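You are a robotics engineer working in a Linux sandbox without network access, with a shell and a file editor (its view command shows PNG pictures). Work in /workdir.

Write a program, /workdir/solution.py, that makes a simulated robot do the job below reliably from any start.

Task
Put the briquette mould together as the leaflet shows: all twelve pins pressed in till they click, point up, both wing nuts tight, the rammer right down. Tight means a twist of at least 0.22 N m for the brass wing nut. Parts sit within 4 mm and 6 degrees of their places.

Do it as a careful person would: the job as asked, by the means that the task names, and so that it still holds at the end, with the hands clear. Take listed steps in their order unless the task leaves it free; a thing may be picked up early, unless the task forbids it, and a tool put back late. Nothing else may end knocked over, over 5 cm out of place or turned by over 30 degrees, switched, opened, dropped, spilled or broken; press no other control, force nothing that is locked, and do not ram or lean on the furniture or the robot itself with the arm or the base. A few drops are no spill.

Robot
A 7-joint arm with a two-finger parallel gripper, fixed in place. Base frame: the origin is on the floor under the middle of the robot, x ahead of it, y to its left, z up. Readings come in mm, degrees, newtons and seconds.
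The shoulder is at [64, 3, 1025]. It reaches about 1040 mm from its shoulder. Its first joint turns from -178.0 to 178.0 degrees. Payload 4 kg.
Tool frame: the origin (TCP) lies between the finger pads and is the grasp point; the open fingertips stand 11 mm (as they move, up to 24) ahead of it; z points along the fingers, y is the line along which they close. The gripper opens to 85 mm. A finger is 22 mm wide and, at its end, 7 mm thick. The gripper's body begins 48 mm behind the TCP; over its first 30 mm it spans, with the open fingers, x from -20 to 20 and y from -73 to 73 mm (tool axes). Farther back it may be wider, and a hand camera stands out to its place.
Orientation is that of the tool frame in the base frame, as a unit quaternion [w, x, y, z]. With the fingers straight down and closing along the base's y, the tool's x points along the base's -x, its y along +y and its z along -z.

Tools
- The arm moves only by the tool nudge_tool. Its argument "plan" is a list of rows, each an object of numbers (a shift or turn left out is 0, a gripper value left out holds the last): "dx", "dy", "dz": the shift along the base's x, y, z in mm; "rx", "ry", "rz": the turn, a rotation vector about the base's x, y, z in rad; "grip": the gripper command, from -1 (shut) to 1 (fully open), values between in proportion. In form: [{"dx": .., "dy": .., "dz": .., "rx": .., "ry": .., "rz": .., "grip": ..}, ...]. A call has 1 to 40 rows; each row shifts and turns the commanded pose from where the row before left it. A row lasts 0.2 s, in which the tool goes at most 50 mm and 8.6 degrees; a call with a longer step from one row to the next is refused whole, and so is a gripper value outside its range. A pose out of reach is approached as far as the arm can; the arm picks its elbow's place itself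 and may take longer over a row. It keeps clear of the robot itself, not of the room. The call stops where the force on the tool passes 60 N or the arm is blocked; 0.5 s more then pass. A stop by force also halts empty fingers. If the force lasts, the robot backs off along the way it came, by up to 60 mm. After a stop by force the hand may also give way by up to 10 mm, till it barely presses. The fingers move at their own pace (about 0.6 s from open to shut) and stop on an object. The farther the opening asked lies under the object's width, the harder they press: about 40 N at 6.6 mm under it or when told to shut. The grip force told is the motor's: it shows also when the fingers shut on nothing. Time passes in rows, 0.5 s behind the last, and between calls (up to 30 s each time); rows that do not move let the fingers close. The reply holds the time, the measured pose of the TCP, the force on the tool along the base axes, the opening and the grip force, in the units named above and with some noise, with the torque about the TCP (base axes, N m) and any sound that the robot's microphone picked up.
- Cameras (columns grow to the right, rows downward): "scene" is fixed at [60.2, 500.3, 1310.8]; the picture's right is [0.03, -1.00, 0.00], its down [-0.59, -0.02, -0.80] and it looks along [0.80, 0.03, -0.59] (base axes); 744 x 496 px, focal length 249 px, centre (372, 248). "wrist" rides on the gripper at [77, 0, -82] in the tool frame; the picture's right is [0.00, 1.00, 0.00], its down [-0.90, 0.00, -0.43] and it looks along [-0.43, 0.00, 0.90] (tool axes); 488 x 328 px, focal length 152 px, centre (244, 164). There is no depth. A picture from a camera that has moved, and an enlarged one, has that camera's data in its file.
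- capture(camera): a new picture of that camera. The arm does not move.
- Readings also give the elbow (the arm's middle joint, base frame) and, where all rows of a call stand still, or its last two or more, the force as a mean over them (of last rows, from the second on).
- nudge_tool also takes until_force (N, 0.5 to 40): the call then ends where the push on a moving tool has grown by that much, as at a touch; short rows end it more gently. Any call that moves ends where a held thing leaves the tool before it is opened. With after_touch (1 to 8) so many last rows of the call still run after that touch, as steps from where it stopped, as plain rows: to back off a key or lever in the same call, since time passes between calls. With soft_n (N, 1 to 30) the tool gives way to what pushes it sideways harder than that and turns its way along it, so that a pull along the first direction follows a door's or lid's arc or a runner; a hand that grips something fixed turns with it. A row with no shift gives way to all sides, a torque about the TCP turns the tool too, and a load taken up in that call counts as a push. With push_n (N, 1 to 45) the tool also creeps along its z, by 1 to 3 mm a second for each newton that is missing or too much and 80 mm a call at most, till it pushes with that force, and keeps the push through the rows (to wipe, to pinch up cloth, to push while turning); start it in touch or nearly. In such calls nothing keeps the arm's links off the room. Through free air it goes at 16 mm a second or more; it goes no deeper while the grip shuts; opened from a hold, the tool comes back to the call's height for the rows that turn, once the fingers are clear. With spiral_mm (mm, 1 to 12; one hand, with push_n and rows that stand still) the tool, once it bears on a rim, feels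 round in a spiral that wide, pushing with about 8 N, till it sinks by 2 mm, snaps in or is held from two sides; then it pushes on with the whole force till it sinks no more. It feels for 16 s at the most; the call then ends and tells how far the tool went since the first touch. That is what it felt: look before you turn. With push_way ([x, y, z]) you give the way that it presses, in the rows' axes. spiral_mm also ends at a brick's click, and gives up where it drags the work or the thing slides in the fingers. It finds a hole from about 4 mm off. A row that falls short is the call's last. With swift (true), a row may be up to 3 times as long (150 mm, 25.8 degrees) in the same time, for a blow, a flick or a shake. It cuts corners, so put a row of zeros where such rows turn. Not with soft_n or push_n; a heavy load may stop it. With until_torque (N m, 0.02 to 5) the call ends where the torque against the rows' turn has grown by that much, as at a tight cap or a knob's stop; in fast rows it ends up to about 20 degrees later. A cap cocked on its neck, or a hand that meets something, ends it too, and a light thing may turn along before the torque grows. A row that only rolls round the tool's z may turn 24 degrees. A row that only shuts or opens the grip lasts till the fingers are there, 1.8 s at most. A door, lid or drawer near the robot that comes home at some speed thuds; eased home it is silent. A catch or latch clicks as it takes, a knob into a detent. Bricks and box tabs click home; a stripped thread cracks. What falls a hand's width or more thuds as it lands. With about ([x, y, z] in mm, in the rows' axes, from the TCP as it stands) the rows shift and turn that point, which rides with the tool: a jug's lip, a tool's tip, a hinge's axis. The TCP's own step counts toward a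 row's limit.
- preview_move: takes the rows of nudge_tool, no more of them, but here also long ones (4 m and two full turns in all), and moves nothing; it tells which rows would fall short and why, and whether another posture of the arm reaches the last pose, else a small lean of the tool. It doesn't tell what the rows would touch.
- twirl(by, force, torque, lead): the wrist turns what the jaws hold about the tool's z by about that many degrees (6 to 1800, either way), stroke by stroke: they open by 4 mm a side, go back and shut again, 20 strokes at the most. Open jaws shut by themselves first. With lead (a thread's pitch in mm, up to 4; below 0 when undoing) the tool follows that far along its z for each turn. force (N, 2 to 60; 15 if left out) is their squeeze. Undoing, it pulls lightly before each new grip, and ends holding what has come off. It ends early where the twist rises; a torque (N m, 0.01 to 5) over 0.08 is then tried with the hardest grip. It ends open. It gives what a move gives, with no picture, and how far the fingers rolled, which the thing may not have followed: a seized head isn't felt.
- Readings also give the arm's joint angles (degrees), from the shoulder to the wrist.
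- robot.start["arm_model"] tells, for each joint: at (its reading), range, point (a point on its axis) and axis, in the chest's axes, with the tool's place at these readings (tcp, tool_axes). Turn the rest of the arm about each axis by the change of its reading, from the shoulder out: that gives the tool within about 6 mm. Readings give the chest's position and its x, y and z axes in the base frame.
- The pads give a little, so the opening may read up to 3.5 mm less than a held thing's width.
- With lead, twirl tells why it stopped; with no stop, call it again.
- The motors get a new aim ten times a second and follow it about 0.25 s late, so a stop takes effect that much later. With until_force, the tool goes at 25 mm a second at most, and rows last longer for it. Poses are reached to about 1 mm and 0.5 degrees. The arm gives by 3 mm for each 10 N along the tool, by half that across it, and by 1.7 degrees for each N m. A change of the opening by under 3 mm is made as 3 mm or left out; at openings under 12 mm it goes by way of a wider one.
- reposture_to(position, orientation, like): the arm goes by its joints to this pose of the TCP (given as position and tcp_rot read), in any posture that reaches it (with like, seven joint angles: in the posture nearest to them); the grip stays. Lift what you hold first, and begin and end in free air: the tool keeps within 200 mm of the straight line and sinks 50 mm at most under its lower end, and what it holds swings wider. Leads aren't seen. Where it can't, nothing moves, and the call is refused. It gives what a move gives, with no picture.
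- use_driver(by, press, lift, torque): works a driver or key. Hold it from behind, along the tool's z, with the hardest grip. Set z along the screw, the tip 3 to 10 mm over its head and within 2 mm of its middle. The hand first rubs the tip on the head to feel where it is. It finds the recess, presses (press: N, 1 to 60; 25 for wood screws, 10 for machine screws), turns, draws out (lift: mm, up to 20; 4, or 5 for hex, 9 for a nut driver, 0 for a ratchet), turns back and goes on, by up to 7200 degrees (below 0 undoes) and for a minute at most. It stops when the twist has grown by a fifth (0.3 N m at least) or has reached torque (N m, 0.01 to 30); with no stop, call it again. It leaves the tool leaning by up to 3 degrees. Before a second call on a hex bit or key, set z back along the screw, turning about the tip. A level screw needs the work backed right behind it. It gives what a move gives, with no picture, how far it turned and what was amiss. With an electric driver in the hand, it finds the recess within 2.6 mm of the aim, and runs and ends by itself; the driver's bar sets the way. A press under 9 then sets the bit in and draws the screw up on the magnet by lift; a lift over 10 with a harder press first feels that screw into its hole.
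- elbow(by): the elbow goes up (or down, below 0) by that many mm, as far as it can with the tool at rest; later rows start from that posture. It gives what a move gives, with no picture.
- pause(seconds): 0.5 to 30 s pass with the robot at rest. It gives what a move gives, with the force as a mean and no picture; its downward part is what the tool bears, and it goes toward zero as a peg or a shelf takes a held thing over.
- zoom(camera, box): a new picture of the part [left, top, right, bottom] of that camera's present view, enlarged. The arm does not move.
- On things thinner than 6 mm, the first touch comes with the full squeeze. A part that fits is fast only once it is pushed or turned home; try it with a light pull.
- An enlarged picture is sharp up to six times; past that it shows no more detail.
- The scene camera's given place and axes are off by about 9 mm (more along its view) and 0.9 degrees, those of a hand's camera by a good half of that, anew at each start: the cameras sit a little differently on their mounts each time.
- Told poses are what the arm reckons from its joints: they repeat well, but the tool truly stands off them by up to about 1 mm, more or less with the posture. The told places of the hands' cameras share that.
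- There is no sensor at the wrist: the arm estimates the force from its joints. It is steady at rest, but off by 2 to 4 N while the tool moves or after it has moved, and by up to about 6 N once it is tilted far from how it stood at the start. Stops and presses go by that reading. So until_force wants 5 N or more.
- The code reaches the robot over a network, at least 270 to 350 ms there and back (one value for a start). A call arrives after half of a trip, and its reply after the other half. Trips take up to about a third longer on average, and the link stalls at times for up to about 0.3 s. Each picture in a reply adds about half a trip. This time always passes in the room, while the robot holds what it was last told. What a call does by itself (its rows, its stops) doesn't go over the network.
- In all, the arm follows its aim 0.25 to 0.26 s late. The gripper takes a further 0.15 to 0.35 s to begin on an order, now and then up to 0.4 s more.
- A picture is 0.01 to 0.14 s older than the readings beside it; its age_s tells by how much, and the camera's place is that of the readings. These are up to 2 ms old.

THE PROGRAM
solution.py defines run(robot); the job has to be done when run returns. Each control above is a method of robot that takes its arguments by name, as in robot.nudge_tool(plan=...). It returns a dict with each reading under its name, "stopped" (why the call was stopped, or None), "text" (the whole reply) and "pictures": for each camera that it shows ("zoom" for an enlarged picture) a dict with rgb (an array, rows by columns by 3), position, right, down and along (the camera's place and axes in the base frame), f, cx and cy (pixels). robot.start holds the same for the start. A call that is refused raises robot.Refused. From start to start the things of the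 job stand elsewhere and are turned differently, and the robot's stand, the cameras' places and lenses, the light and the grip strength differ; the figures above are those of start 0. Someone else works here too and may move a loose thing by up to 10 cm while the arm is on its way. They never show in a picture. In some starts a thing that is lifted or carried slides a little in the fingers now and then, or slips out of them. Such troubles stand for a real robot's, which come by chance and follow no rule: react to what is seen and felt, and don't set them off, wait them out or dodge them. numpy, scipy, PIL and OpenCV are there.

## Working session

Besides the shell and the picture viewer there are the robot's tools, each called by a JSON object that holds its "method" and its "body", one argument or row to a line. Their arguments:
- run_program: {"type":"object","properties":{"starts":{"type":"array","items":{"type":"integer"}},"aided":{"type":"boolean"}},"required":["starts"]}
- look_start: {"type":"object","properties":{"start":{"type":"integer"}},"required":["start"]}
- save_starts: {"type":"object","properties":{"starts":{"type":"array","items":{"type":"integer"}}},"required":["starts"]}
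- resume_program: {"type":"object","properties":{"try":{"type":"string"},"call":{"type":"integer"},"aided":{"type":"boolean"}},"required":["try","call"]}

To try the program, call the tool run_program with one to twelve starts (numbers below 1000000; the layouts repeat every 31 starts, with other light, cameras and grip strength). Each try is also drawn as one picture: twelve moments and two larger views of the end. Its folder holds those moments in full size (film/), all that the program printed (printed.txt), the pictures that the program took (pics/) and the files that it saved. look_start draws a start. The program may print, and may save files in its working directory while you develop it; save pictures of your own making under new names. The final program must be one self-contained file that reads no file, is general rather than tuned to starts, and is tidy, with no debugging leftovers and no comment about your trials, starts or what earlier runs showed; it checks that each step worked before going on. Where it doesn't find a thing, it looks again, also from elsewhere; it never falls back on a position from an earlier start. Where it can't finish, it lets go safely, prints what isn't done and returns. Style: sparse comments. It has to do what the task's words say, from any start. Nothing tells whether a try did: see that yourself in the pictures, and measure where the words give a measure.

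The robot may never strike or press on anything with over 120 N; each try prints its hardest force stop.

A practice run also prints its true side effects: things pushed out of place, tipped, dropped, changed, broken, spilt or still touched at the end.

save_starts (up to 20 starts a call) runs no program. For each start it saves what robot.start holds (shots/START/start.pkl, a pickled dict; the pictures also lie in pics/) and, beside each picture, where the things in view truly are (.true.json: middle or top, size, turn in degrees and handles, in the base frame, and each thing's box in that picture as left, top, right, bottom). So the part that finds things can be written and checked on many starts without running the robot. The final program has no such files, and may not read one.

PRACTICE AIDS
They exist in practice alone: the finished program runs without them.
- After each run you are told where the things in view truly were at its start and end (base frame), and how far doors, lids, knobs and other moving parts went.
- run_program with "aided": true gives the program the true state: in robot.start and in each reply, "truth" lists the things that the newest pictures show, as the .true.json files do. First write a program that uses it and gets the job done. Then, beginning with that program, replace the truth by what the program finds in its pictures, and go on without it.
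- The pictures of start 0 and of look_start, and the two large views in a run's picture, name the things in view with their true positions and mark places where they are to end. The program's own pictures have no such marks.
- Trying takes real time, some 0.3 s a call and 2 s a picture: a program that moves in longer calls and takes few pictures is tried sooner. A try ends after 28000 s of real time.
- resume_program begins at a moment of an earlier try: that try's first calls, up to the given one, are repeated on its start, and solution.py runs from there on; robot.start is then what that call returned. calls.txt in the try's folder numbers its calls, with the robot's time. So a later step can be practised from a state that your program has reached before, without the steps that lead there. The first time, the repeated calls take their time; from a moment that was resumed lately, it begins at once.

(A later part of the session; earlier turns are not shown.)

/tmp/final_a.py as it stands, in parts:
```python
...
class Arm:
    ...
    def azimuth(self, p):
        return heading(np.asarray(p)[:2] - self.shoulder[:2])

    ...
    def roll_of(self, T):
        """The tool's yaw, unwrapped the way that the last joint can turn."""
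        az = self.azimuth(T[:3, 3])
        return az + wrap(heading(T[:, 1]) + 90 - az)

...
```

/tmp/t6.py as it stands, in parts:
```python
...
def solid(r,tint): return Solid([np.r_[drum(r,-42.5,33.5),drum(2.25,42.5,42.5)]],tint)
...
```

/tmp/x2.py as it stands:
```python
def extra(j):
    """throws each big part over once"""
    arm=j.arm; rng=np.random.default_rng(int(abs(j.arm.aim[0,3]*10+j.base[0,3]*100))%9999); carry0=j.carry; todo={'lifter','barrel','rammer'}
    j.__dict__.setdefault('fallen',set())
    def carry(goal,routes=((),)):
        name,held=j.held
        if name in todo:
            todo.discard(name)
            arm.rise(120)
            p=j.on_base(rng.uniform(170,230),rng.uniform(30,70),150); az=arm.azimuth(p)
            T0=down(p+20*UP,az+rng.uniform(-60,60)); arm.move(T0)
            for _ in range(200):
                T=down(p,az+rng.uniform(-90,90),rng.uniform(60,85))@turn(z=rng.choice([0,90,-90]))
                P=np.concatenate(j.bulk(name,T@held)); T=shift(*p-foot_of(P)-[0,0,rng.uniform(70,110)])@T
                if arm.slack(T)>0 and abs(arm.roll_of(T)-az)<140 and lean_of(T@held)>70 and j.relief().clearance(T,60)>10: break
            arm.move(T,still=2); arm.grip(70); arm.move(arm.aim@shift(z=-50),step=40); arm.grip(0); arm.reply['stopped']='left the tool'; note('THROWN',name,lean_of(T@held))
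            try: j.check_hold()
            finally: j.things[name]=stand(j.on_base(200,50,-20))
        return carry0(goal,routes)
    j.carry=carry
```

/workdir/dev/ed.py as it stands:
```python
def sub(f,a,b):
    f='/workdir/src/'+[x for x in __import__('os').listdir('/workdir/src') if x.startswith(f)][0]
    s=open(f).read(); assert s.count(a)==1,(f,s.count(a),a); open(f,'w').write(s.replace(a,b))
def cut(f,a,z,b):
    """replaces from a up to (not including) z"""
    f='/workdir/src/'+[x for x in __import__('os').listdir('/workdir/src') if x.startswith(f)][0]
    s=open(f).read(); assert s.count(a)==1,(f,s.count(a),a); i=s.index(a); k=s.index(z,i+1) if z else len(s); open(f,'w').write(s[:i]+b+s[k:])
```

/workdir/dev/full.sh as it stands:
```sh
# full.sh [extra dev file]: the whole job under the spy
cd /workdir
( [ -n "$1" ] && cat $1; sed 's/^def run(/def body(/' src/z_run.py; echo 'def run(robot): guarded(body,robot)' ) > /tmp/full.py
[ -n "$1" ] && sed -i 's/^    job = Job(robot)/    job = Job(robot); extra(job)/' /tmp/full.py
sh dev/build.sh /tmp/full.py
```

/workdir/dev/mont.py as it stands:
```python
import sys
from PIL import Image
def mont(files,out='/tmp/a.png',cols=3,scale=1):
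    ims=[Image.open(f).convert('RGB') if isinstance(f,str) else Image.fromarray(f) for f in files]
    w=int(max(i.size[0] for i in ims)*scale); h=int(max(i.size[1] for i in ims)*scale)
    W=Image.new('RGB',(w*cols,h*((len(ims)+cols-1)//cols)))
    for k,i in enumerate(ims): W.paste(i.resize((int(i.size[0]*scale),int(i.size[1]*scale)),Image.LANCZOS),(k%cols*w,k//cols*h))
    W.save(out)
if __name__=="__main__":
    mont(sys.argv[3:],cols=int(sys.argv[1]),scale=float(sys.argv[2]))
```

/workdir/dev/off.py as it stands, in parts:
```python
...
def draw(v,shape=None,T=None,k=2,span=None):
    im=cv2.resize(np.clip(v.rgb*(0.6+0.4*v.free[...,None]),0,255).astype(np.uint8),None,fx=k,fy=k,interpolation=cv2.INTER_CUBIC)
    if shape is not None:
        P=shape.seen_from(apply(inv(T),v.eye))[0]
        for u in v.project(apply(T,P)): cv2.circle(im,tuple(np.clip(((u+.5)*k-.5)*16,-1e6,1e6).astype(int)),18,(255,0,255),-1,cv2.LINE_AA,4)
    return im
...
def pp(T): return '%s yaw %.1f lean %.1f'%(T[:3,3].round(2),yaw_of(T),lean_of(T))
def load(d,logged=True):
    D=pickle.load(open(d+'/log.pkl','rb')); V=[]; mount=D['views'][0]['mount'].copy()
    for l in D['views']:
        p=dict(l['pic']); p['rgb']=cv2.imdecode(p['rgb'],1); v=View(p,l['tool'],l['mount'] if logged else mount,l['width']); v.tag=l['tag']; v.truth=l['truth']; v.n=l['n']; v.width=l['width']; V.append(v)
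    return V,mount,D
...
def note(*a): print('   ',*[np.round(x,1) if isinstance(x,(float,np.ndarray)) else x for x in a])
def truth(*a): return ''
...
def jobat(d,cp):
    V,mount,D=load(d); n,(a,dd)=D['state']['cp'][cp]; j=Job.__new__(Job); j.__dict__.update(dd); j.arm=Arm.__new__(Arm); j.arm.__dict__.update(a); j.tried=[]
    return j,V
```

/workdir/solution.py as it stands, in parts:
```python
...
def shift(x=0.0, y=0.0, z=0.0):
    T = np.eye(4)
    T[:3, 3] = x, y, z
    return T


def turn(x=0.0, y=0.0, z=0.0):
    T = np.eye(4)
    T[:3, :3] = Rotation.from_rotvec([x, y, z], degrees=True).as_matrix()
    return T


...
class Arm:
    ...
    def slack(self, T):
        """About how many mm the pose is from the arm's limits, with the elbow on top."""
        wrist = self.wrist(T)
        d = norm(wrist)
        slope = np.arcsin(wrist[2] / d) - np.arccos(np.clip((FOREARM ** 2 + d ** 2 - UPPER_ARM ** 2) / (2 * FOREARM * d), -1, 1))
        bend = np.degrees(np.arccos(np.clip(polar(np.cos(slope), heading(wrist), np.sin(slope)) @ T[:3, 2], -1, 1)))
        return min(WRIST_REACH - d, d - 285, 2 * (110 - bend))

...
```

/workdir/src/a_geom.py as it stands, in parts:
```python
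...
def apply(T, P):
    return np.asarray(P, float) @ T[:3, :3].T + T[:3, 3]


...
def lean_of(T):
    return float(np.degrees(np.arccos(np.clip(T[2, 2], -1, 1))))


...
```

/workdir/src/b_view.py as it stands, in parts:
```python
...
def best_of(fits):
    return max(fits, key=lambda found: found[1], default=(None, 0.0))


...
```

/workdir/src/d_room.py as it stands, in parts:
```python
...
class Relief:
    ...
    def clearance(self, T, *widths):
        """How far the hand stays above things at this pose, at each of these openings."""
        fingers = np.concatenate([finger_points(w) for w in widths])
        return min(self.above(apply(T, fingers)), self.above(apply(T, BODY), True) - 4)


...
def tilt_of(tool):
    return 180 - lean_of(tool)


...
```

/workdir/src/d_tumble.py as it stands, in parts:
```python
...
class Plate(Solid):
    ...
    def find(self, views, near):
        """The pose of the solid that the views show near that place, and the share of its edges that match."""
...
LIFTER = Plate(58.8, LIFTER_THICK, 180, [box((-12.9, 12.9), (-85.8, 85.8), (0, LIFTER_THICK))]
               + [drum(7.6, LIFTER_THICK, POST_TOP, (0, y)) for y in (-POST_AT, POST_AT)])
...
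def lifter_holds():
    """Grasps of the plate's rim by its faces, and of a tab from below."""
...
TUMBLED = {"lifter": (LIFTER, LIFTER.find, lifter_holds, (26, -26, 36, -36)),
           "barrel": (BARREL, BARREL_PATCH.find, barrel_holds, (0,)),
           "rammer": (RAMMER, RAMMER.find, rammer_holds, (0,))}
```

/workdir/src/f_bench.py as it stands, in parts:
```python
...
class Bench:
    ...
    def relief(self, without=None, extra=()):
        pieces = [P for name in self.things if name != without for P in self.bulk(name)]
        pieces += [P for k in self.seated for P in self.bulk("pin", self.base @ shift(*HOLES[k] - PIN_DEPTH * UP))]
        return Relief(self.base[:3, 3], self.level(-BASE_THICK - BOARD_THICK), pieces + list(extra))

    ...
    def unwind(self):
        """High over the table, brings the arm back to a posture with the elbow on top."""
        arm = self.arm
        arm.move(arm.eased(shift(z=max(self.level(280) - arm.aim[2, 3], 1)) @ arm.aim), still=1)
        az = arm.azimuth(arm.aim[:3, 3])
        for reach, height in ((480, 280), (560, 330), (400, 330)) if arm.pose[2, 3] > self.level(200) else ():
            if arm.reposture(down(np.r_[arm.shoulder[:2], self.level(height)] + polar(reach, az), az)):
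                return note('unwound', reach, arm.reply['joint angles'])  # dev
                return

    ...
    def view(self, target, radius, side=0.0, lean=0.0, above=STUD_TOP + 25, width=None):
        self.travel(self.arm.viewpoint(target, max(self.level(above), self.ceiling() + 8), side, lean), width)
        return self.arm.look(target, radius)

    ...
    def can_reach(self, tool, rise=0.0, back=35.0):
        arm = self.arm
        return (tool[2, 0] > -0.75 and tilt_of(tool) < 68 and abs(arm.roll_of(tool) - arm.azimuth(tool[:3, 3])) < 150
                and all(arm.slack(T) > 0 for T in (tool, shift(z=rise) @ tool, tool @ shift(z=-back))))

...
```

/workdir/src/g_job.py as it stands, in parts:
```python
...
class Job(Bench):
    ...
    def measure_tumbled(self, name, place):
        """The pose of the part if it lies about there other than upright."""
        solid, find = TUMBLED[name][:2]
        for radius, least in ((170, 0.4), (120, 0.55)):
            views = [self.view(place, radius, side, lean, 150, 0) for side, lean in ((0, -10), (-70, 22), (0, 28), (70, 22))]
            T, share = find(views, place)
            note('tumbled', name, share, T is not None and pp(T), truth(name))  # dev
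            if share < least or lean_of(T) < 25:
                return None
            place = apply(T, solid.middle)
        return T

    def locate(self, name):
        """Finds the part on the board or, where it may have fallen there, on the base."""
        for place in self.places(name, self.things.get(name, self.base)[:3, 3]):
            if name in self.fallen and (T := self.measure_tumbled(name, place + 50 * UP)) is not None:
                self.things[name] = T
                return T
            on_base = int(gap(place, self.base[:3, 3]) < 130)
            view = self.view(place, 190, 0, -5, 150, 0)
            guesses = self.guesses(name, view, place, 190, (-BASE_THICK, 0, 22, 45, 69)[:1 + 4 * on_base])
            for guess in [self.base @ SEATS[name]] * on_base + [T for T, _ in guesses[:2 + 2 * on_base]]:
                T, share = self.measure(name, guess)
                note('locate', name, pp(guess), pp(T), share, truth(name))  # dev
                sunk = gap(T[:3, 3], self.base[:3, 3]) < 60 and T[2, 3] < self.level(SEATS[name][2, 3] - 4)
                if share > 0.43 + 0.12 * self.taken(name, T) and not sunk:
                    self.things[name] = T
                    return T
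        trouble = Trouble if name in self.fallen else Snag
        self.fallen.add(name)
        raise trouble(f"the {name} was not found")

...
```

```bash
cd /workdir && sed -i 's/j.arm.aim\[0,3\]\*10+j.base\[0,3\]\*100/j.arm.aim[0,3]*10+j.arm.wide["rgb"].sum()/' /tmp/x2.py && cat > dev/skip.sh <<'EOF'
# skip.sh extra "k,k,..": the job under the spy without those steps
cd /workdir; sh dev/full.sh $1
sed -i "s/^    for k, (what, step) in enumerate(steps):/&\n        if k in ($2,): continue/" solution.py; python -m py_compile solution.py
EOF
sh dev/skip.sh /tmp/x2.py 4,6,9,10,11,12,13 && tail -n 42 solution.py | head -30; cat > /tmp/m11.py <<'EOF'
exec(open('/workdir/dev/off.py').read()); exec(open('/tmp/x2.py').read())
j,V=jobat('runs/029_start18','4'); a=j.arm
def mv(*g,**k): a.aim=g[-1]; print('move',pp(g[-1]),a.slack(g[-1]))
a.move=mv; a.rise=lambda *x:None; a.grip=lambda w:0
extra(j); j.held=('lifter',turn(x=180)@shift(0,74,-40)); j.held_width=15
try: j.carry(None)
except Snag as e: print(e)
EOF
python /tmp/m11.py
```

```text
2334 solution.py
                T=down(p,az+rng.uniform(-90,90),rng.uniform(60,85))@turn(z=rng.choice([0,90,-90]))
                P=np.concatenate(j.bulk(name,T@held)); T=shift(*p-foot_of(P)-[0,0,rng.uniform(70,110)])@T
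                if arm.slack(T)>0 and abs(arm.roll_of(T)-az)<140 and lean_of(T@held)>70 and j.relief().clearance(T,60)>10: break
            arm.move(T,still=2); arm.grip(70); arm.move(arm.aim@shift(z=-50),step=40); arm.grip(0); arm.reply['stopped']='left the tool'; note('THROWN',name,lean_of(T@held))
            try: j.check_hold()
            finally: j.things[name]=stand(j.on_base(200,50,-20))
        return carry0(goal,routes)
    j.carry=carry


# ---------------------------------------------------------------- the leaflet

def body(robot):
    job = Job(robot); extra(job)
    steps = [("find the base", job.find_base),
             ("calibrate the hand camera", job.calibrate),
             ("look over the board", job.survey),
             ("find the pins", job.find_pins),
             ("press in the pins", job.press_pins),
             ("put the lifter over the pins", job.fit_lifter),
             ("check the pins", job.check_pins),
             ("find the wing nuts", job.find_nuts),
             ("put the barrel on", job.fit_barrel),
             ("put on the first wing nut", lambda: job.fit_nut("nut 0", STUD_AT)),
             ("put on the second wing nut", lambda: job.fit_nut("nut 1", -STUD_AT)),
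             ("tighten the second wing nut", lambda: job.tighten("nut 1", -STUD_AT)),
             ("tighten the first wing nut", lambda: job.tighten("nut 0", STUD_AT)),
             ("check the second wing nut", lambda: job.tighten("nut 1", -STUD_AT)),
             ("push the rammer right down", job.fit_rammer)]
    for k, (what, step) in enumerate(steps):
move [707.15 309.88 936.56] yaw 65.8 lean 180.0 -28.787373802535626
move [631.99 287.59 905.51] yaw -54.2 lean 108.7 32.74192689782487
move [604.3  326.02 921.53] yaw -54.2 lean 108.7 22.619780878776766
    THROWN lifter 71.3
    DROP lifter [497.  406.9 889.6] left the tool 
the lifter slipped from the fingers
```

```bash
cd /workdir && sed -i 's/arm.move(T0)/arm.move(arm.eased(T0))/' /tmp/x2.py && sh dev/skip.sh /tmp/x2.py 4,6,9,10,11,12,13
```

```text
2334 solution.py
```

{"method": "run_program", "body": {
  "starts": [2,6,7,9],
  "aided": true
}}

```text
start 2: the program ran to its end; ended at 1600 s after 466 calls; force stops 0; side effects: none; picture: runs/031_start2/film.png
truly, at the start (base frame, mm): briquette lifter middle [654.0, 237.0, 767.0], turned -45.0 degrees; mould barrel middle [848.0, 248.0, 784.0], turned -45.0 degrees; coal rammer middle [443.0, 639.0, 805.0], turned -110.0 degrees; core pin middle [251.0, 562.0, 789.0], turned -45.0 degrees; core pin middle [282.0, 531.0, 789.0], turned -45.0 degrees; core pin middle [313.0, 500.0, 789.0], turned -45.0 degrees; core pin middle [344.0, 469.0, 789.0], turned -45.0 degrees; core pin middle [286.0, 598.0, 789.0], turned -45.0 degrees; core pin middle [317.0, 567.0, 789.0], turned -45.0 degrees; core pin middle [348.0, 535.0, 789.0], turned -45.0 degrees; core pin middle [380.0, 504.0, 789.0], turned -45.0 degrees; core pin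 middle [321.0, 633.0, 789.0], turned -45.0 degrees; core pin middle [353.0, 602.0, 789.0], turned -45.0 degrees; core pin middle [384.0, 571.0, 789.0], turned -45.0 degrees; core pin middle [415.0, 540.0, 789.0], turned -45.0 degrees; brass wing nut middle [733.0, 89.0, 755.0], turned 106.0 degrees
truly, at the end (base frame, mm): briquette lifter middle [336.0, 536.0, 839.0], turned 136.0 degrees; mould barrel middle [848.0, 248.0, 784.0], turned -45.0 degrees; coal rammer middle [443.0, 639.0, 805.0], turned -110.0 degrees; core pin middle [251.0, 562.0, 789.0], turned -45.0 degrees; core pin middle [282.0, 531.0, 789.0], turned -45.0 degrees; core pin middle [344.0, 469.0, 789.0], turned -45.0 degrees; core pin middle [286.0, 598.0, 789.0], turned -45.0 degrees; core pin middle [347.0, 536.0, 790.0], turned -47.0 degrees; core pin middle [383.0, 503.0, 790.0], turned -45.0 degrees; core pin middle [321.0, 633.0, 789.0], turned -45.0 degrees; core pin middle [353.0, 602.0, 789.0], turned -47.0 degrees; core pin middle [385.0, 569.0, 790.0], turned -45.0 degrees; core pin middle [415.0, 540.0, 789.0], turned -45.0 degrees; brass wing nut middle [734.0, 87.0, 755.0], turned 106.0 degrees; brass wing nut middle [835.0, 121.0, 755.0], turned 105.0 degrees; tea cloth middle [429.0, 932.0, 754.0], its own corners [[416.0, 996.0, 736.0], [491.0, 902.0, 736.0], [409.0, 932.0, 776.0], [341.0, 1003.0, 736.0]], 24% lying open
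Could not put the lifter over the pins: the lifter was not found.
Not done: put the lifter over the pins; check the pins; find the wing nuts; put the barrel on; put on the first wing nut; put on the second wing nut; tighten the second wing nut; tighten the first wing nut; check the second wing nut; push the rammer right down.

start 6: the program ran to its end; ended at 774 s after 328 calls; force stops 0; side effects: none; picture: runs/031_start6/film.png
truly, at the start (base frame, mm): briquette lifter middle [548.0, 204.0, 767.0], turned -138.0 degrees; mould barrel middle [791.0, 230.0, 784.0], turned -146.0 degrees; coal rammer middle [389.0, 659.0, 805.0], turned -9.0 degrees; core pin middle [180.0, 562.0, 789.0], turned -45.0 degrees; core pin middle [211.0, 531.0, 789.0], turned -45.0 degrees; core pin middle [243.0, 500.0, 789.0], turned -45.0 degrees; core pin middle [274.0, 469.0, 789.0], turned -45.0 degrees; core pin middle [216.0, 598.0, 789.0], turned -45.0 degrees; core pin middle [247.0, 566.0, 789.0], turned -45.0 degrees; core pin middle [278.0, 535.0, 789.0], turned -45.0 degrees; core pin middle [309.0, 504.0, 789.0], turned -45.0 degrees; core pin middle [251.0, 633.0, 789.0], turned -45.0 degrees; core pin middle [282.0, 602.0, 789.0], turned -45.0 degrees; core pin middle [313.0, 571.0, 789.0], turned -45.0 degrees; core pin middle [344.0, 540.0, 789.0], turned -45.0 degrees; brass wing nut middle [626.0, 83.0, 755.0], turned -157.0 degrees
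truly, at the end (base frame, mm): briquette lifter middle [432.0, 390.0, 787.0], turned 135.0 degrees; mould barrel middle [431.0, 389.0, 809.0], turned -44.0 degrees; coal rammer middle [430.0, 390.0, 830.0], turned -45.0 degrees; core pin middle [180.0, 562.0, 789.0], turned -45.0 degrees; core pin middle [211.0, 531.0, 789.0], turned -45.0 degrees; core pin middle [243.0, 500.0, 789.0], turned -45.0 degrees; core pin middle [274.0, 469.0, 789.0], turned -45.0 degrees; core pin middle [216.0, 598.0, 789.0], turned -45.0 degrees; core pin middle [247.0, 566.0, 789.0], turned -45.0 degrees; core pin middle [278.0, 535.0, 789.0], turned -45.0 degrees; core pin middle [309.0, 504.0, 789.0], turned -45.0 degrees; core pin middle [251.0, 633.0, 789.0], turned -45.0 degrees; core pin middle [282.0, 602.0, 789.0], turned -45.0 degrees; core pin middle [313.0, 571.0, 789.0], turned -45.0 degrees; core pin middle [344.0, 540.0, 789.0], turned -45.0 degrees; brass wing nut middle [623.0, 82.0, 755.0], turned -157.0 degrees
The mould is assembled.

start 7: the program ran to its end; ended at 620 s after 251 calls; force stops 0; side effects: none; picture: runs/031_start7/film.png
truly, at the start (base frame, mm): briquette lifter middle [689.0, 202.0, 767.0], turned -45.0 degrees; mould barrel middle [946.0, 167.0, 784.0], turned 155.0 degrees; coal rammer middle [507.0, 651.0, 805.0], turned 73.0 degrees; core pin middle [286.0, 527.0, 789.0], turned -45.0 degrees; core pin middle [317.0, 496.0, 789.0], turned -45.0 degrees; core pin middle [348.0, 465.0, 789.0], turned -45.0 degrees; core pin middle [380.0, 434.0, 789.0], turned -45.0 degrees; core pin middle [322.0, 562.0, 789.0], turned -45.0 degrees; core pin middle [353.0, 531.0, 789.0], turned -45.0 degrees; core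 pin middle [384.0, 500.0, 789.0], turned -45.0 degrees; core pin middle [415.0, 469.0, 789.0], turned -45.0 degrees; core pin middle [357.0, 598.0, 789.0], turned -45.0 degrees; core pin middle [388.0, 567.0, 789.0], turned -45.0 degrees; core pin middle [419.0, 535.0, 789.0], turned -45.0 degrees; core pin middle [450.0, 504.0, 789.0], turned -45.0 degrees; brass wing nut middle [787.0, 53.0, 755.0], turned 131.0 degrees
truly, at the end (base frame, mm): briquette lifter middle [537.0, 354.0, 787.0], turned -45.0 degrees; mould barrel middle [538.0, 355.0, 809.0], turned -45.0 degrees; coal rammer middle [536.0, 353.0, 830.0], turned 135.0 degrees; core pin middle [286.0, 527.0, 789.0], turned -45.0 degrees; core pin middle [317.0, 496.0, 789.0], turned -45.0 degrees; core pin middle [348.0, 465.0, 789.0], turned -45.0 degrees; core pin middle [380.0, 434.0, 789.0], turned -45.0 degrees; core pin middle [322.0, 562.0, 789.0], turned -45.0 degrees; core pin middle [353.0, 531.0, 789.0], turned -45.0 degrees; core pin middle [384.0, 500.0, 789.0], turned -45.0 degrees; core pin middle [415.0, 469.0, 789.0], turned -45.0 degrees; core pin middle [357.0, 598.0, 789.0], turned -45.0 degrees; core pin middle [388.0, 567.0, 789.0], turned -45.0 degrees; core pin middle [419.0, 535.0, 789.0], turned -45.0 degrees; core pin middle [450.0, 504.0, 789.0], turned -45.0 degrees; brass wing nut middle [789.0, 51.0, 755.0], turned 130.0 degrees
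The mould is assembled.

start 9: the program ran to its end; ended at 221 s after 75 calls; force stops 0; side effects: none; picture: runs/031_start9/film.png
truly, at the start (base frame, mm): briquette lifter middle [654.0, 237.0, 767.0], turned -45.0 degrees; mould barrel middle [848.0, 248.0, 784.0], turned -45.0 degrees; coal rammer middle [449.0, 685.0, 805.0], turned -121.0 degrees; core pin middle [251.0, 562.0, 789.0], turned -45.0 degrees; core pin middle [282.0, 531.0, 789.0], turned -45.0 degrees; core pin middle [313.0, 500.0, 789.0], turned -45.0 degrees; core pin middle [344.0, 469.0, 789.0], turned -45.0 degrees; core pin middle [286.0, 598.0, 789.0], turned -45.0 degrees; core pin middle [317.0, 567.0, 789.0], turned -45.0 degrees; core pin middle [348.0, 535.0, 789.0], turned -45.0 degrees; core pin middle [380.0, 504.0, 789.0], turned -45.0 degrees; core pin middle [321.0, 633.0, 789.0], turned -45.0 degrees; core pin middle [353.0, 602.0, 789.0], turned -45.0 degrees; core pin middle [384.0, 571.0, 789.0], turned -45.0 degrees; core pin middle [415.0, 540.0, 789.0], turned -45.0 degrees; brass wing nut middle [665.0, 31.0, 743.0], turned 98.0 degrees
truly, at the end (base frame, mm): briquette lifter middle [713.0, 259.0, 804.0], turned -87.0 degrees; mould barrel middle [848.0, 248.0, 784.0], turned -45.0 degrees; coal rammer middle [449.0, 685.0, 805.0], turned -121.0 degrees; core pin middle [251.0, 562.0, 789.0], turned -45.0 degrees; core pin middle [282.0, 531.0, 789.0], turned -45.0 degrees; core pin middle [313.0, 500.0, 789.0], turned -45.0 degrees; core pin middle [344.0, 469.0, 789.0], turned -45.0 degrees; core pin middle [286.0, 598.0, 789.0], turned -45.0 degrees; core pin middle [317.0, 567.0, 789.0], turned -45.0 degrees; core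 pin middle [348.0, 535.0, 789.0], turned -45.0 degrees; core pin middle [380.0, 504.0, 789.0], turned -45.0 degrees; core pin middle [321.0, 633.0, 789.0], turned -45.0 degrees; core pin middle [353.0, 602.0, 789.0], turned -45.0 degrees; core pin middle [384.0, 571.0, 789.0], turned -45.0 degrees; core pin middle [415.0, 540.0, 789.0], turned -45.0 degrees; brass wing nut middle [665.0, 31.0, 743.0], turned 98.0 degrees
Could not put the lifter over the pins: the lifter cannot be reached.
Not done: put the lifter over the pins; check the pins; find the wing nuts; put the barrel on; put on the first wing nut; put on the second wing nut; tighten the second wing nut; tighten the first wing nut; check the second wing nut; push the rammer right down.
```

```bash
cd /workdir; for s in 2 9; do echo == $s; sed -n '/checkpoint 3/,$p' runs/031_start$s/notes.txt | cut -c1-230 | head -42; done
```

```text
== 2
[32 75] == checkpoint 3
[34 79] base [ 0.4 -0.1  0. ] 1.0
[40 90] locate lifter [653.3 236.8 746.6] y135.0 l0.0 [654.  237.5 746.4] y135.0 l0.0 0.88 [([654.0, 237.0, 767.0], -45.0, 0)]
[40 90] grasp [-0.  74.3 38.6] 180.0 0.0
[42 96] check lifter [ 0.2  0.1 -0.  -0.   0.  -0. ] 0.84
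[44 100] take lifter [ 0.1 -0.2  0.4 -0.1  0.1  0.1] tilt 0.0 width 15 16.1 [0.9, 1.1, 0.3] [([654.0, 237.0, 767.0], -45.0, 0)]
[46 102] held lifter [-0.1  0.   0.3 -0.2  0.2  0.1] 0.85 [653.5 237.2 768.4] y135.1 l0.6 [([653.0, 237.0, 789.0], -45.0, 0)]
[52 118] THROWN lifter 73.18
[52 118] DROP lifter [631.  253.7 994. ] left the tool [([629.0, 253.0, 917.0], 96.0, 73)]
[52 118] SNAG the lifter slipped from the fingers
[55 128] unwound 480 [23.7, 23.8, -0.1, 76.0, 0.0, 80.2, 0.3]
[57 130] base [-0.5  0.1 -0. ] 0.94
[65 144] tumbled lifter 0.2 [593.4 335.  704.2] y68.9 l67.8 [([618.0, 126.0, 920.0], 95.0, 12)]
[75 184] tumbled lifter 0.17 [582.1 337.9 691.2] y38.1 l98.5 [([605.0, 125.0, 918.0], 95.0, 12)]
[85 224] tumbled lifter 0.21 [489.9 320.1 712.4] y163.8 l46.0 [([508.0, 43.0, 919.0], 92.0, 12)]
[95 262] tumbled lifter 0.3 [883.7 456.6 742. ] y36.5 l73.0 [([666.0, 252.0, 918.0], 82.0, 12)]
[105 302] tumbled lifter 0.19 [865.1 219.1 800.1] y33.8 l89.0 [([656.0, 47.0, 917.0], 66.0, 11)]
[115 342] tumbled lifter 0.39 [502.1 389.7 761.5] y44.9 l0.8 [([520.0, 242.0, 917.0], 118.0, 11)]
[121 376] locate lifter [501.6 389.5 766.6] y-45.0 l0.0 [502.2 389.3 761.1] y-45.0 l0.0 0.42 [([432.0, 240.0, 913.0], 97.0, 5)]
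[125 386] locate lifter [503.9 389.8 766.6] y45.0 l0.0 [502.3 389.5 761.6] y45.0 l0.0 0.44 [([434.0, 240.0, 913.0], 97.0, 5)]
[129 395] locate lifter [499.9 387.8 746.6] y45.0 l0.0 [501.8 391.7 747.5] y45.1 l0.0 0.18 [([431.0, 239.0, 893.0], 97.0, 5)]
[133 405] locate lifter [507.9 393.8 788.6] y45.0 l0.0 [507.3 395.3 784.9] y44.6 l0.0 0.1 [([438.0, 243.0, 935.0], 97.0, 7)]
[141 421] tumbled lifter 0.19 [681.   54.2 785.5] y41.3 l87.2 [([602.0, -74.0, 915.0], 83.0, 16)]
[151 463] tumbled lifter 0.24 [958.1 300.  734.7] y-54.5 l101.1 [([789.0, 176.0, 915.0], 78.0, 48)]
[161 504] tumbled lifter 0.42 [501.7 389.  767. ] y135.1 l179.2 [([435.0, 154.0, 912.0], 121.0, 19)]
[169 542] tumbled lifter 0.34 [502.2 389.5 766.2] y135.0 l179.8 [([500.0, 193.0, 911.0], 122.0, 19)]
[175 574] locate lifter [501.6 389.5 766.6] y-45.0 l0.0 [502.2 389.5 761.4] y-45.0 l0.0 0.42 [([432.0, 235.0, 908.0], 101.0, 13)]
[179 584] locate lifter [501.  389.  766.6] y45.0 l0.0 [502.1 389.5 761.3] y45.0 l0.0 0.42 [([432.0, 235.0, 908.0], 101.0, 13)]
[183 594] locate lifter [505.  391.  746.6] y45.0 l0.0 [502.2 389.5 761.4] y45.0 l0.0 0.42 [([435.0, 236.0, 888.0], 101.0, 13)]
[187 603] locate lifter [497.  385.  788.6] y45.0 l0.0 [502.  389.1 762. ] y44.9 l1.6 0.44 [([429.0, 230.0, 930.0], 101.0, 13)]
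[191 612] locate lifter [505.  361.  746.6] y45.0 l0.0 [503.7 359.4 755.6] y46.9 l0.0 0.12 [([430.0, 208.0, 883.0], 100.0, 17)]
[199 626] tumbled lifter 0.2 [623.5 629.3 744.7] y100.3 l70.1 [([568.0, 357.0, 906.0], 103.0, 23)]
[209 665] tumbled lifter 0.32 [442.7 639.3 758.4] y160.1 l177.8 [([442.0, 379.0, 905.0], 140.0, 23)]
[215 698] locate lifter [443.6 640.2 746.6] y70.0 l0.0 [442.7 639.  753.8] y70.3 l0.0 0.45 [([421.0, 481.0, 875.0], 117.0, 37)]
[223 714] tumbled lifter 0.25 [263.5 529.  714.7] y131.0 l98.8 [([363.0, 301.0, 895.0], 146.0, 36)]
[233 754] tumbled lifter 0.23 [443.  640.  751.4] y160.3 l5.2 [([474.0, 487.0, 895.0], 116.0, 32)]
[243 794] SNAG the hand was stopped on its way
[246 800] base [ 0.4 -0.2  0. ] 1.0
[254 814] tumbled lifter 0.15 [595.5 341.6 712.9] y57.9 l68.6 [([336.0, 536.0, 839.0], 136.0, 15)]
[264 853] tumbled lifter 0.2 [578.5 322.6 759.2] y47.0 l84.3 [([336.0, 536.0, 839.0], 136.0, 15)]
[274 892] tumbled lifter 0.2 [505.3 321.1 711.3] y-43.4 l96.1 [([336.0, 536.0, 839.0], 136.0, 15)]
[284 931] tumbled lifter 0.25 [886.9 456.7 729.6] y35.5 l71.4 [([336.0, 536.0, 839.0], 136.0, 15)]
== 9
[32 78] == checkpoint 3
[34 82] base [0.  0.3 0. ] 1.0
[40 94] locate lifter [653.3 235.3 746.1] y135.0 l0.0 [653.6 236.1 746.9] y134.8 l0.0 0.78 [([654.0, 237.0, 767.0], -45.0, 0)]
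[40 94] grasp [-0.  74.3 38.6] 180.0 0.0
[42 100] check lifter [-0.1 -0.5 -0.  -0.   0.   0. ] 0.51
[44 105] take lifter [-0.   0.2 -0.2  0.  -0.   0.1] tilt 0.0 width 15 16.0 [0.1, -0.7, 0.7] [([653.0, 236.0, 767.0], -45.0, 0)]
[46 106] held lifter [-0.4  0.5 -0.9 -0.1 -0.   0. ] 0.71 [653.1 236.4 767.6] y134.9 l0.3 [([653.0, 237.0, 789.0], -45.0, 0)]
[52 122] THROWN lifter 74.74
[52 122] DROP lifter [613.9 263.2 870.7] left the tool [([713.0, 259.0, 804.0], -87.0, 27)]
[52 122] SNAG the lifter slipped from the fingers
[55 131] base [0.3 0.1 0. ] 1.0
[64 152] unwound 480 [10.0, 24.0, -0.6, 75.9, 0.1, 80.3, 0.2]
[66 156] tumbled lifter 0.82 [719.7 258.  789.2] y93.2 l153.1 [([713.0, 259.0, 804.0], -87.0, 27)]
[74 196] tumbled lifter 0.72 [719.5 257.9 789.1] y92.7 l153.0 [([713.0, 259.0, 804.0], -87.0, 27)]
[74 196] upend lifter None
```

```bash
cd /workdir && for s in 6 7; do echo == $s; sed -n '/checkpoint 3/,$p' runs/031_start$s/notes.txt | grep -E 'THROWN|tumbled|upend|take|set |locate|SNAG|held|check ' | cut -c1-200 | head -60; done
```

```text
== 6
[40 87] locate lifter [546.8 204.9 747. ] y40.0 l0.0 [548.3 204.9 746.2] y42.0 l0.0 0.71 [([548.0, 204.0, 767.0], -138.0, 0)]
[42 91] check lifter [-0.  -0.3  0.   0.  -0.   0. ] 0.83
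[44 96] take lifter [-0.1  0.7 -0.5 -0.1 -0.  -0. ] tilt 0.0 width 15 16.0 [0.4, -0.8, 0.5] [([548.0, 205.0, 767.0], -138.0, 0)]
[46 97] held lifter [-0.6  0.3  0.2  0.6 -0.2  0.1] 0.86 [547.6 204.6 768.8] y42.0 l0.6 [([548.0, 205.0, 789.0], -138.0, 0)]
[52 112] THROWN lifter 81.49
[52 112] SNAG the lifter slipped from the fingers
[66 144] tumbled lifter 0.79 [690.9 318.7 747.5] y131.5 l0.6 [([691.0, 318.0, 767.0], -49.0, 0)]
[72 178] locate lifter [689.8 318.9 747. ] y130.0 l0.0 [691.  319.1 746.4] y131.3 l0.0 0.79 [([691.0, 318.0, 767.0], -49.0, 0)]
[74 184] check lifter [-0.2  0.2  0.   0.  -0.   0.1] 0.72
[76 189] take lifter [ 0.3  0.1 -0.3 -0.   0.  -0.1] tilt 0.0 width 15 16.0 [-1.2, 0.8, 0.0] [([691.0, 319.0, 767.0], -49.0, 0)]
[78 190] held lifter [ 0.  -0.5  1.3 -0.7  0.2 -0.2] 0.74 [691.2 318.4 769.3] y131.1 l0.8 [([691.0, 318.0, 788.0], -49.0, 0)]
[80 199] held lifter [-0.5 -0.5 -1.1 -0.7  0.4 -0.2] 0.76 [430.5 391.2 856.3] y-45.4 l1.1 [([431.0, 391.0, 876.0], 135.0, 1)]
[113 271] locate barrel [792.2 230.3 747. ] y35.0 l0.0 [791.6 230.1 746.7] y34.2 l0.0 0.77 [([791.0, 230.0, 784.0], -146.0, 0)]
[115 274] check barrel [ 0.2 -0.1  0.   0.  -0.   0.1] 0.85
[117 279] take barrel [ 0.3 -0.  -0.2 -0.2  0.2  0. ] tilt 16.0 width 3.5 4.4 [0.0, 2.7, -0.5] [([791.0, 230.0, 784.0], -145.0, 0)]
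[119 281] held barrel [-0.2  0.1 -0.1 -0.3 -0.1 -0.4] 0.94 [791.9 229.1 768.5] y33.8 l0.7 [([792.0, 229.0, 806.0], -146.0, 0)]
[125 298] THROWN barrel 75.85
[125 298] SNAG the barrel slipped from the fingers
[130 311] SNAG the hand was stopped on its way
[141 330] tumbled barrel 0.69 [513.1 329.2 801.1] y-135.4 l89.0 [([539.0, 302.0, 802.0], -135.0, 90)]
[149 350] tumbled barrel 0.55 [513.5 328.8 801.2] y44.5 l89.9 [([539.0, 302.0, 802.0], -135.0, 90)]
[155 367] locate barrel [537.7 308.6 747. ] y5.0 l0.0 [528.4 311.  739.3] y8.1 l9.6 0.12 [([539.0, 302.0, 802.0], -135.0, 90)]
[163 383] tumbled barrel 0.67 [513.5 329.4 800.8] y-135.4 l89.9 [([539.0, 302.0, 802.0], -135.0, 90)]
[171 403] tumbled barrel 0.54 [513.5 328.7 801.5] y44.6 l89.8 [([539.0, 302.0, 802.0], -135.0, 90)]
[177 420] locate barrel [535.3 306.9 747. ] y5.0 l0.0 [530.9 311.4 736.1] y11.3 l2.3 0.19 [([539.0, 302.0, 802.0], -135.0, 90)]
[185 436] tumbled barrel 0.74 [513.7 329.  801.9] y-135.5 l89.6 [([539.0, 302.0, 802.0], -135.0, 90)]
[193 452] tumbled barrel 0.52 [565.8 276.2 801.6] y-137.4 l90.3 [([539.0, 302.0, 802.0], -135.0, 90)]
[199 469] locate barrel [532.1 304.4 747. ] y80.0 l0.0 [531.8 312.  740.5] y85.6 l2.3 0.17 [([539.0, 302.0, 802.0], -135.0, 90)]
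[207 486] tumbled barrel 0.2 [882.  392.8 795.7] y-47.6 l94.0 [([539.0, 302.0, 802.0], -135.0, 90)]
[217 511] tumbled barrel 0.61 [516.2 326.8 806.9] y43.8 l93.4 [([539.0, 302.0, 802.0], -135.0, 90)]
[225 531] tumbled barrel 0.56 [513.2 328.7 801.3] y44.6 l90.0 [([539.0, 302.0, 802.0], -135.0, 90)]
[225 531] upend barrel (array([32.9, 42.1, 77.9]), 58.92236992127705, 'to', '[199.7 -26.  -20.3] y117.2 l0.0', 36.0)
[227 545] check barrel [-0.8  1.3  0.1 -0.  -0.   0.5] 0.61
[229 550] take barrel [ 0.1  0.1  0.2  0.1  0.1 -0.2] tilt 58.92 width 3.5 4.8 [-0.4, 0.2, 0.5] [([540.0, 302.0, 802.0], -135.0, 90)]
[231 552] held barrel [ 0.8 -0.5  0.2  1.8 -0.3  0.4] 0.79 [512.9 329.7 822.8] y45.8 l90.9 [([541.0, 302.0, 824.0], -134.0, 89)]
[234 565] set barrel 0.8 4.8 [([551.0, 230.0, 785.0], -110.0, 1)]
[246 586] tumbled barrel 0.79 [551.7 230.8 746.5] y70.5 l0.8 [([551.0, 230.0, 784.0], -109.0, 0)]
[252 601] locate barrel [550.5 230.6 747. ] y70.0 l0.0 [551.1 230.2 746.1] y70.4 l0.0 0.72 [([551.0, 230.0, 784.0], -109.0, 0)]
[254 604] check barrel [-0.  -0.2  0.   0.  -0.  -0.1] 0.73
[256 609] take barrel [ 0.2 -0.5  0.6 -0.  -0.1  0.1] tilt 0.0 width 3.5 4.0 [-1.0, 0.9, 0.2] [([551.0, 230.0, 784.0], -110.0, 0)]
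[258 610] held barrel [ 0.  -0.3 -0.3  0.1  0.3 -0.8] 0.79 [550.4 230.3 766.3] y69.4 l0.8 [([550.0, 230.0, 804.0], -110.0, 1)]
[260 616] held barrel [-0.3 -1.2  0.7 -0.8 -0.2 -0.5] 0.59 [431.8 388.2 857.1] y134.1 l0.8 [([431.0, 389.0, 894.0], -45.0, 0)]
[264 621] held barrel [ 0.   0.3 -0.4  0.1  0.4  0.3] 0.69 [431.2 389.3 800.2] y135.4 l0.4 [([431.0, 389.0, 838.0], -44.0, 1)]
[280 654] locate rammer [387.4 659.5 747. ] y80.0 l0.0 [388.8 659.5 748.3] y81.3 l0.0 0.62 [([389.0, 659.0, 805.0], -9.0, 0)]
[282 658] check rammer [-0.2  0.1 -0.   0.  -0.  -0.1] 0.82
[284 663] take rammer [ 0.  -0.1 -0.6 -0.  -0.1  0.1] tilt 10.0 width 34 33.6 [1.2, 0.6, 0.2] [([389.0, 659.0, 805.0], -9.0, 0)]
[286 664] held rammer [ 0.3 -0.3 -0.2 -0.3 -0.4  0. ] 0.87 [388.8 659.2 770.1] y81.2 l0.6 [([389.0, 659.0, 827.0], -9.0, 0)]
[292 680] THROWN rammer 82.53
[292 680] SNAG the rammer slipped from the fingers
[305 706] tumbled rammer 0.52 [609.3 344.6 748.4] y75.1 l0.9 [([609.0, 344.0, 805.0], -103.0, 0)]
[311 737] locate rammer [609.9 344.9 747. ] y75.0 l0.0 [609.5 344.3 747.3] y77.3 l0.0 0.59 [([609.0, 344.0, 805.0], -103.0, 0)]
[313 742] check rammer [-0.8  0.1  0.   0.   0.  -0.2] 0.66
[315 747] take rammer [ 0.6  0.3 -0.8 -0.1 -0.1  0.2] tilt 0.0 width 34 34.0 [1.3, 1.9, 2.0] [([609.0, 344.0, 805.0], -103.0, 0)]
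[317 749] held rammer [ 0.3  0.4  0.5  0.4  0.  -0.1] 0.77 [608.1 344.9 769.8] y77.0 l0.3 [([609.0, 344.0, 827.0], -103.0, 0)]
[319 754] held rammer [ 0.4  0.2  0.7  0.1  0.7 -0.3] 0.77 [431.3 390.5 887.4] y134.6 l0.9 [([431.0, 390.0, 944.0], -45.0, 0)]
== 7
[40 89] locate lifter [689.  201.3 746.5] y135.0 l0.0 [689.6 201.8 746.8] y134.9 l0.0 0.85 [([689.0, 202.0, 767.0], -45.0, 0)]
[42 95] check lifter [-0.2  0.1 -0.  -0.   0.   0. ] 0.76
[44 100] take lifter [ 0.4  0.1 -0.6  0.1 -0.1 -0.2] tilt 0.0 width 15 16.0 [-1.3, 1.5, 1.7] [([689.0, 202.0, 767.0], -45.0, 0)]
[46 101] held lifter [0.2 0.5 0.1 0.1 0.1 0. ] 0.74 [689.5 201.7 768.5] y134.9 l0.4 [([689.0, 202.0, 789.0], -45.0, 0)]
[52 121] THROWN lifter 83.8
[52 121] SNAG the lifter slipped from the fingers
[65 149] tumbled lifter 0.87 [782.3 273.  746.9] y122.8 l0.7 [([782.0, 273.0, 767.0], -57.0, 0)]
[71 184] locate lifter [782.  273.7 746.5] y125.0 l0.0 [782.1 273.2 746.3] y122.7 l0.0 0.86 [([782.0, 273.0, 767.0], -57.0, 0)]
[73 190] check lifter [ 0.1 -0.1  0.   0.  -0.   0.1] 0.82
[75 195] take lifter [-0.2 -0.1  0.1 -0.1  0.1 -0.1] tilt 0.0 width 15 16.0 [-1.1, 1.5, 5.8] [([782.0, 273.0, 767.0], -57.0, 0)]
[77 197] held lifter [-0.4 -0.4  0.8 -0.1  0.2 -0. ] 0.76 [782.  272.4 768.8] y122.8 l0.3 [([782.0, 273.0, 789.0], -57.0, 0)]
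[79 203] held lifter [ 0.1 -0.1 -0.2  0.1 -0.1 -0.1] 0.85 [537.  354.1 856.9] y134.8 l0.4 [([537.0, 354.0, 877.0], -45.0, 0)]
[112 275] locate barrel [946.7 168.9 746.5] y155.0 l0.0 [946.3 167.7 747.3] y154.8 l0.0 0.57 [([946.0, 167.0, 784.0], 155.0, 0)]
[116 295] check barrel [ 0.2 -0.3 -0.   0.   0.   0. ] 0.65
[118 300] take barrel [-0.4  0.6  0.9 -0.1  0.   0.1] tilt 35.0 width 3.5 5.2 [-0.9, 2.0, 0.5] [([946.0, 167.0, 785.0], 155.0, 0)]
[120 301] held barrel [-2.  -2.6  1.1 -1.5  0.9  0.6] 0.83 [939.5 163.9 750.3] y155.4 l2.6 [([942.0, 166.0, 786.0], 155.0, 1)]
[126 318] THROWN barrel 71.65
[126 318] SNAG the barrel slipped from the fingers
[139 346] tumbled barrel 0.82 [706.4 338.1 801.5] y-140.8 l89.8 [([683.0, 367.0, 802.0], 39.0, 90)]
[147 367] tumbled barrel 0.7 [706.1 338.2 801.7] y-140.9 l89.7 [([683.0, 367.0, 802.0], 39.0, 90)]
[147 367] upend barrel (array([-20.9,  49.1,  77.9]), 60.095532661982816, 'to', '[199.6 -26.7 -20.7] y-146.9 l0.0', 35.99999999999997)
[149 374] check barrel [-0.1 -0.2  0.   0.  -0.  -0.2] 0.48
[151 379] take barrel [ 0.2 -0.7  0.1  0.1 -0.1  0.1] tilt 60.1 width 3.5 5.2 [-1.5, 1.0, 1.1] [([683.0, 368.0, 802.0], 39.0, 89)]
[153 381] held barrel [-0.  -0.4 -1.4  0.5  0.4 -0.9] 0.85 [705.1 338.3 822.2] y-141.7 l88.9 [([682.0, 368.0, 824.0], 39.0, 89)]
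[157 396] set barrel 0.74 5.2 [([659.0, 191.0, 785.0], -11.0, 0)]
[169 418] tumbled barrel 0.85 [659.9 192.9 746. ] y169.4 l0.9 [([659.0, 192.0, 784.0], -11.0, 0)]
[175 433] locate barrel [660.1 191.2 746.5] y170.0 l0.0 [659.6 192.1 746.6] y168.7 l0.0 0.73 [([659.0, 192.0, 784.0], -11.0, 0)]
[177 438] check barrel [-0.2  0.3  0.  -0.  -0.  -0. ] 0.57
[179 442] take barrel [ 0.4  0.  -0.7  0.1  0.  -0.1] tilt 0.0 width 3.5 4.0 [-1.6, 1.5, 2.1] [([660.0, 192.0, 785.0], -12.0, 0)]
[181 444] held barrel [-0.   0.3 -0.   0.4  0.4 -0.4] 0.79 [659.8 193.8 768.3] y168.2 l0.6 [([660.0, 192.0, 806.0], -12.0, 0)]
[183 450] held barrel [-0.  -0.9 -0.2 -0.2 -0.3  0.4] 0.58 [536.4 351.9 855.8] y135.3 l0.3 [([536.0, 353.0, 893.0], -45.0, 1)]
[187 456] held barrel [-0.4  0.8 -0.9 -0.1  0.6 -0.2] 0.61 [539.1 355.3 800.4] y134.6 l0.2 [([539.0, 355.0, 839.0], -46.0, 1)]
[203 488] locate rammer [507.4 651.6 746.5] y75.0 l0.0 [507.1 651.8 747.4] y72.5 l0.0 0.74 [([507.0, 651.0, 805.0], 73.0, 0)]
[205 492] check rammer [-0.1 -0.4 -0.   0.  -0.  -0.1] 0.82
[207 498] take rammer [ 0.1 -0.8  0.3  0.1 -0.1 -0.1] tilt 20.0 width 34 33.5 [-1.8, 0.1, 2.0] [([507.0, 651.0, 805.0], 73.0, 0)]
[209 499] held rammer [-0.4  0.4  0.7 -0.6  0.9  0.2] 0.87 [507.4 651.4 769.4] y72.5 l1.0 [([508.0, 651.0, 826.0], 73.0, 0)]
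[215 521] THROWN rammer 78.14
[215 521] SNAG the rammer slipped from the fingers
[228 550] tumbled rammer 0.55 [773.2 242.4 747.8] y32.5 l0.8 [([773.0, 243.0, 805.0], 122.0, 0)]
[234 582] locate rammer [773.9 243.8 746.5] y30.0 l0.0 [773.7 243.  747.1] y31.5 l0.0 0.75 [([773.0, 243.0, 805.0], 122.0, 0)]
[236 586] check rammer [-0.3  0.2 -0.   0.  -0.   0. ] 0.81
[238 591] take rammer [ 0.1 -0.3 -0.2  0.3 -0.1  0.2] tilt 15.0 width 34 33.5 [-0.1, 1.3, 0.6] [([773.0, 243.0, 805.0], 122.0, 0)]
[240 593] held rammer [ 0.  -0.2  0.6 -0.3  0.9  0.1] 0.89 [773.1 243.  768.7] y31.6 l0.9 [([773.0, 243.0, 826.0], 122.0, 0)]
[242 600] held rammer [-0.1  0.2  1.1 -0.1  0.2 -0.3] 0.86 [537.6 352.8 887.1] y44.7 l0.5 [([537.0, 352.0, 943.0], 135.0, 1)]
```

```bash
cd /workdir && python - <<'EOF'
exec(open('dev/ed.py').read())
cut('g_','        solid, find = TUMBLED[name][:2]','    def locate(self','''        (solid, find), found = TUMBLED[name][:2], []
        for enough in (0.65, 0.55):
            views = [self.view(place, 165, side, lean, 150, 0) for side, lean in ((0, -10), (-70, 22), (0, 28), (70, 22))]
            found.append(find(views, place))
            T, share = best_of(found)
            note('tumbled', name, share, T is not None and pp(T), truth(name))  # dev
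            if share < 0.4 or lean_of(T) < 25:
                return None
            if share > enough:
                return T
            place = apply(T, solid.middle)

''')
EOF
cat > /tmp/m12.py <<'EOF'
exec(open('/workdir/dev/off.py').read())
j,V=jobat('runs/031_start9','3'); W=[v for v in V if 66<v.n<=74]
T,s=LIFTER.find(W,np.array([713,259,800.])); print(pp(T),s, pp(inv(j.base)@T)); j.things['lifter']=T
mont([draw(v,LIFTER,T,k=1) for v in W],cols=2,scale=1)
rel=j.relief('lifter')
for g in lifter_holds():
    for a in (0,180):
        t=T@g.tool@turn(z=a)
        if tilt_of(t)<68: print(g.width,round(tilt_of(t)),j.can_reach(t,30,g.run_in),round(j.arm.slack(t)),round(j.arm.roll_of(t)-j.arm.azimuth(t[:3,3])),round(rel.clearance(t,g.width,g.opening)))
D=pickle.load(open('runs/031_start6/log.pkl','rb'))
for c in D['calls'][124:132]: print(c[0],c[1],len(c[2].get('plan',[])),c[3]['text'][:260].replace('\n',' '),c[3]['joint angles'])
EOF
python /tmp/m12.py
```

```text
[719.5  257.95 789.06] yaw 92.7 lean 153.0 0.7192407846450806 [245.97  62.52  23.  ] yaw 137.8 lean 153.0
4.5 66 False -247 -108 -35
4.5 66 False -247 72 -35
4.5 66 False -241 -107 -36
4.5 66 False -241 73 -36
4.5 66 False -233 -107 -38
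4.5 66 False -233 73 -38
4.5 66 False -223 -107 -23
4.5 66 False -223 73 -23
4.5 68 False -322 -115 -45
4.5 68 False -322 65 -45
4.5 68 False -328 -114 -43
4.5 68 False -328 66 -43
4.5 68 False -332 -113 -39
4.5 68 False -332 67 -39
4.5 68 False -334 -113 -36
4.5 68 False -334 67 -36
25.8 3 False -77 -17 -9
25.8 3 False -77 163 -9
25.8 57 False 119 159 -50
25.8 57 True 119 -21 -6
25.8 12 False 3 -17 -7
25.8 12 False 3 163 -7
25.8 42 False 169 159 -18
25.8 42 True 169 -21 -6
25.8 27 True 81 -17 -7
25.8 27 False 81 163 -7
25.8 27 False 183 159 -6
25.8 27 True 183 -21 -6
25.8 42 True 150 -17 -8
25.8 42 False 150 163 -8
25.8 12 False 134 159 -4
25.8 12 True 134 -21 -4
125 nudge_tool 2 time_s: 298.0 position: [522.2, 294.9, 957.8] tcp_rot: [0.395, -0.511, 0.605, -0.465] force: [-0.7, 0.0, 1.2] mean force: [-0.03, 0.62, -0.69] moment: [0.63, 0.34, -0.04] gripper_width: 4.0 finger_force: 22.4 joint angles: [39.8, 49.1, -35.1, 118.5, -72.0, -94 [39.8, 49.1, -35.1, 118.5, -72.0, -94.7, -65.5]
126 nudge_tool 3 time_s: 300.2 position: [521.4, 295.1, 997.3] tcp_rot: [0.396, -0.51, 0.604, -0.467] force: [0.9, 1.6, -4.5] moment: [0.56, 0.38, -0.01] gripper_width: 4.0 finger_force: 22.3 joint angles: [38.3, 43.9, -37.5, 117.9, -74.0, -93.5, -60.3] elbow: [291.0, 173.8, 1 [38.3, 43.9, -37.5, 117.9, -74.0, -93.5, -60.3]
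127 nudge_tool 34 time_s: 307.8 position: [381.1, 339.5, 925.6] tcp_rot: [-0.001, 0.92, 0.392, -0.002] force: [-0.2, -0.4, -3.4] mean force: [-0.37, -0.16, -3.8] moment: [0.19, 0.08, 0.2] gripper_width: 3.6 finger_force: 21.5 joint angles: [25.9, 31.9, -31.7, 92.0, 18.2, 61.4,  [25.9, 31.9, -31.7, 92.0, 18.2, 61.4, -16.3]Traceback (most recent call last):
  File "/tmp/m12.py", line 11, in <module>
    for c in D['calls'][124:132]: print(c[0],c[1],len(c[2].get('plan',[])),c[3]['text'][:260].replace('\n',' '),c[3]['joint angles'])
                                                                                                                ~~~~^^^^^^^^^^^^^^^^
KeyError: 'joint angles'
```

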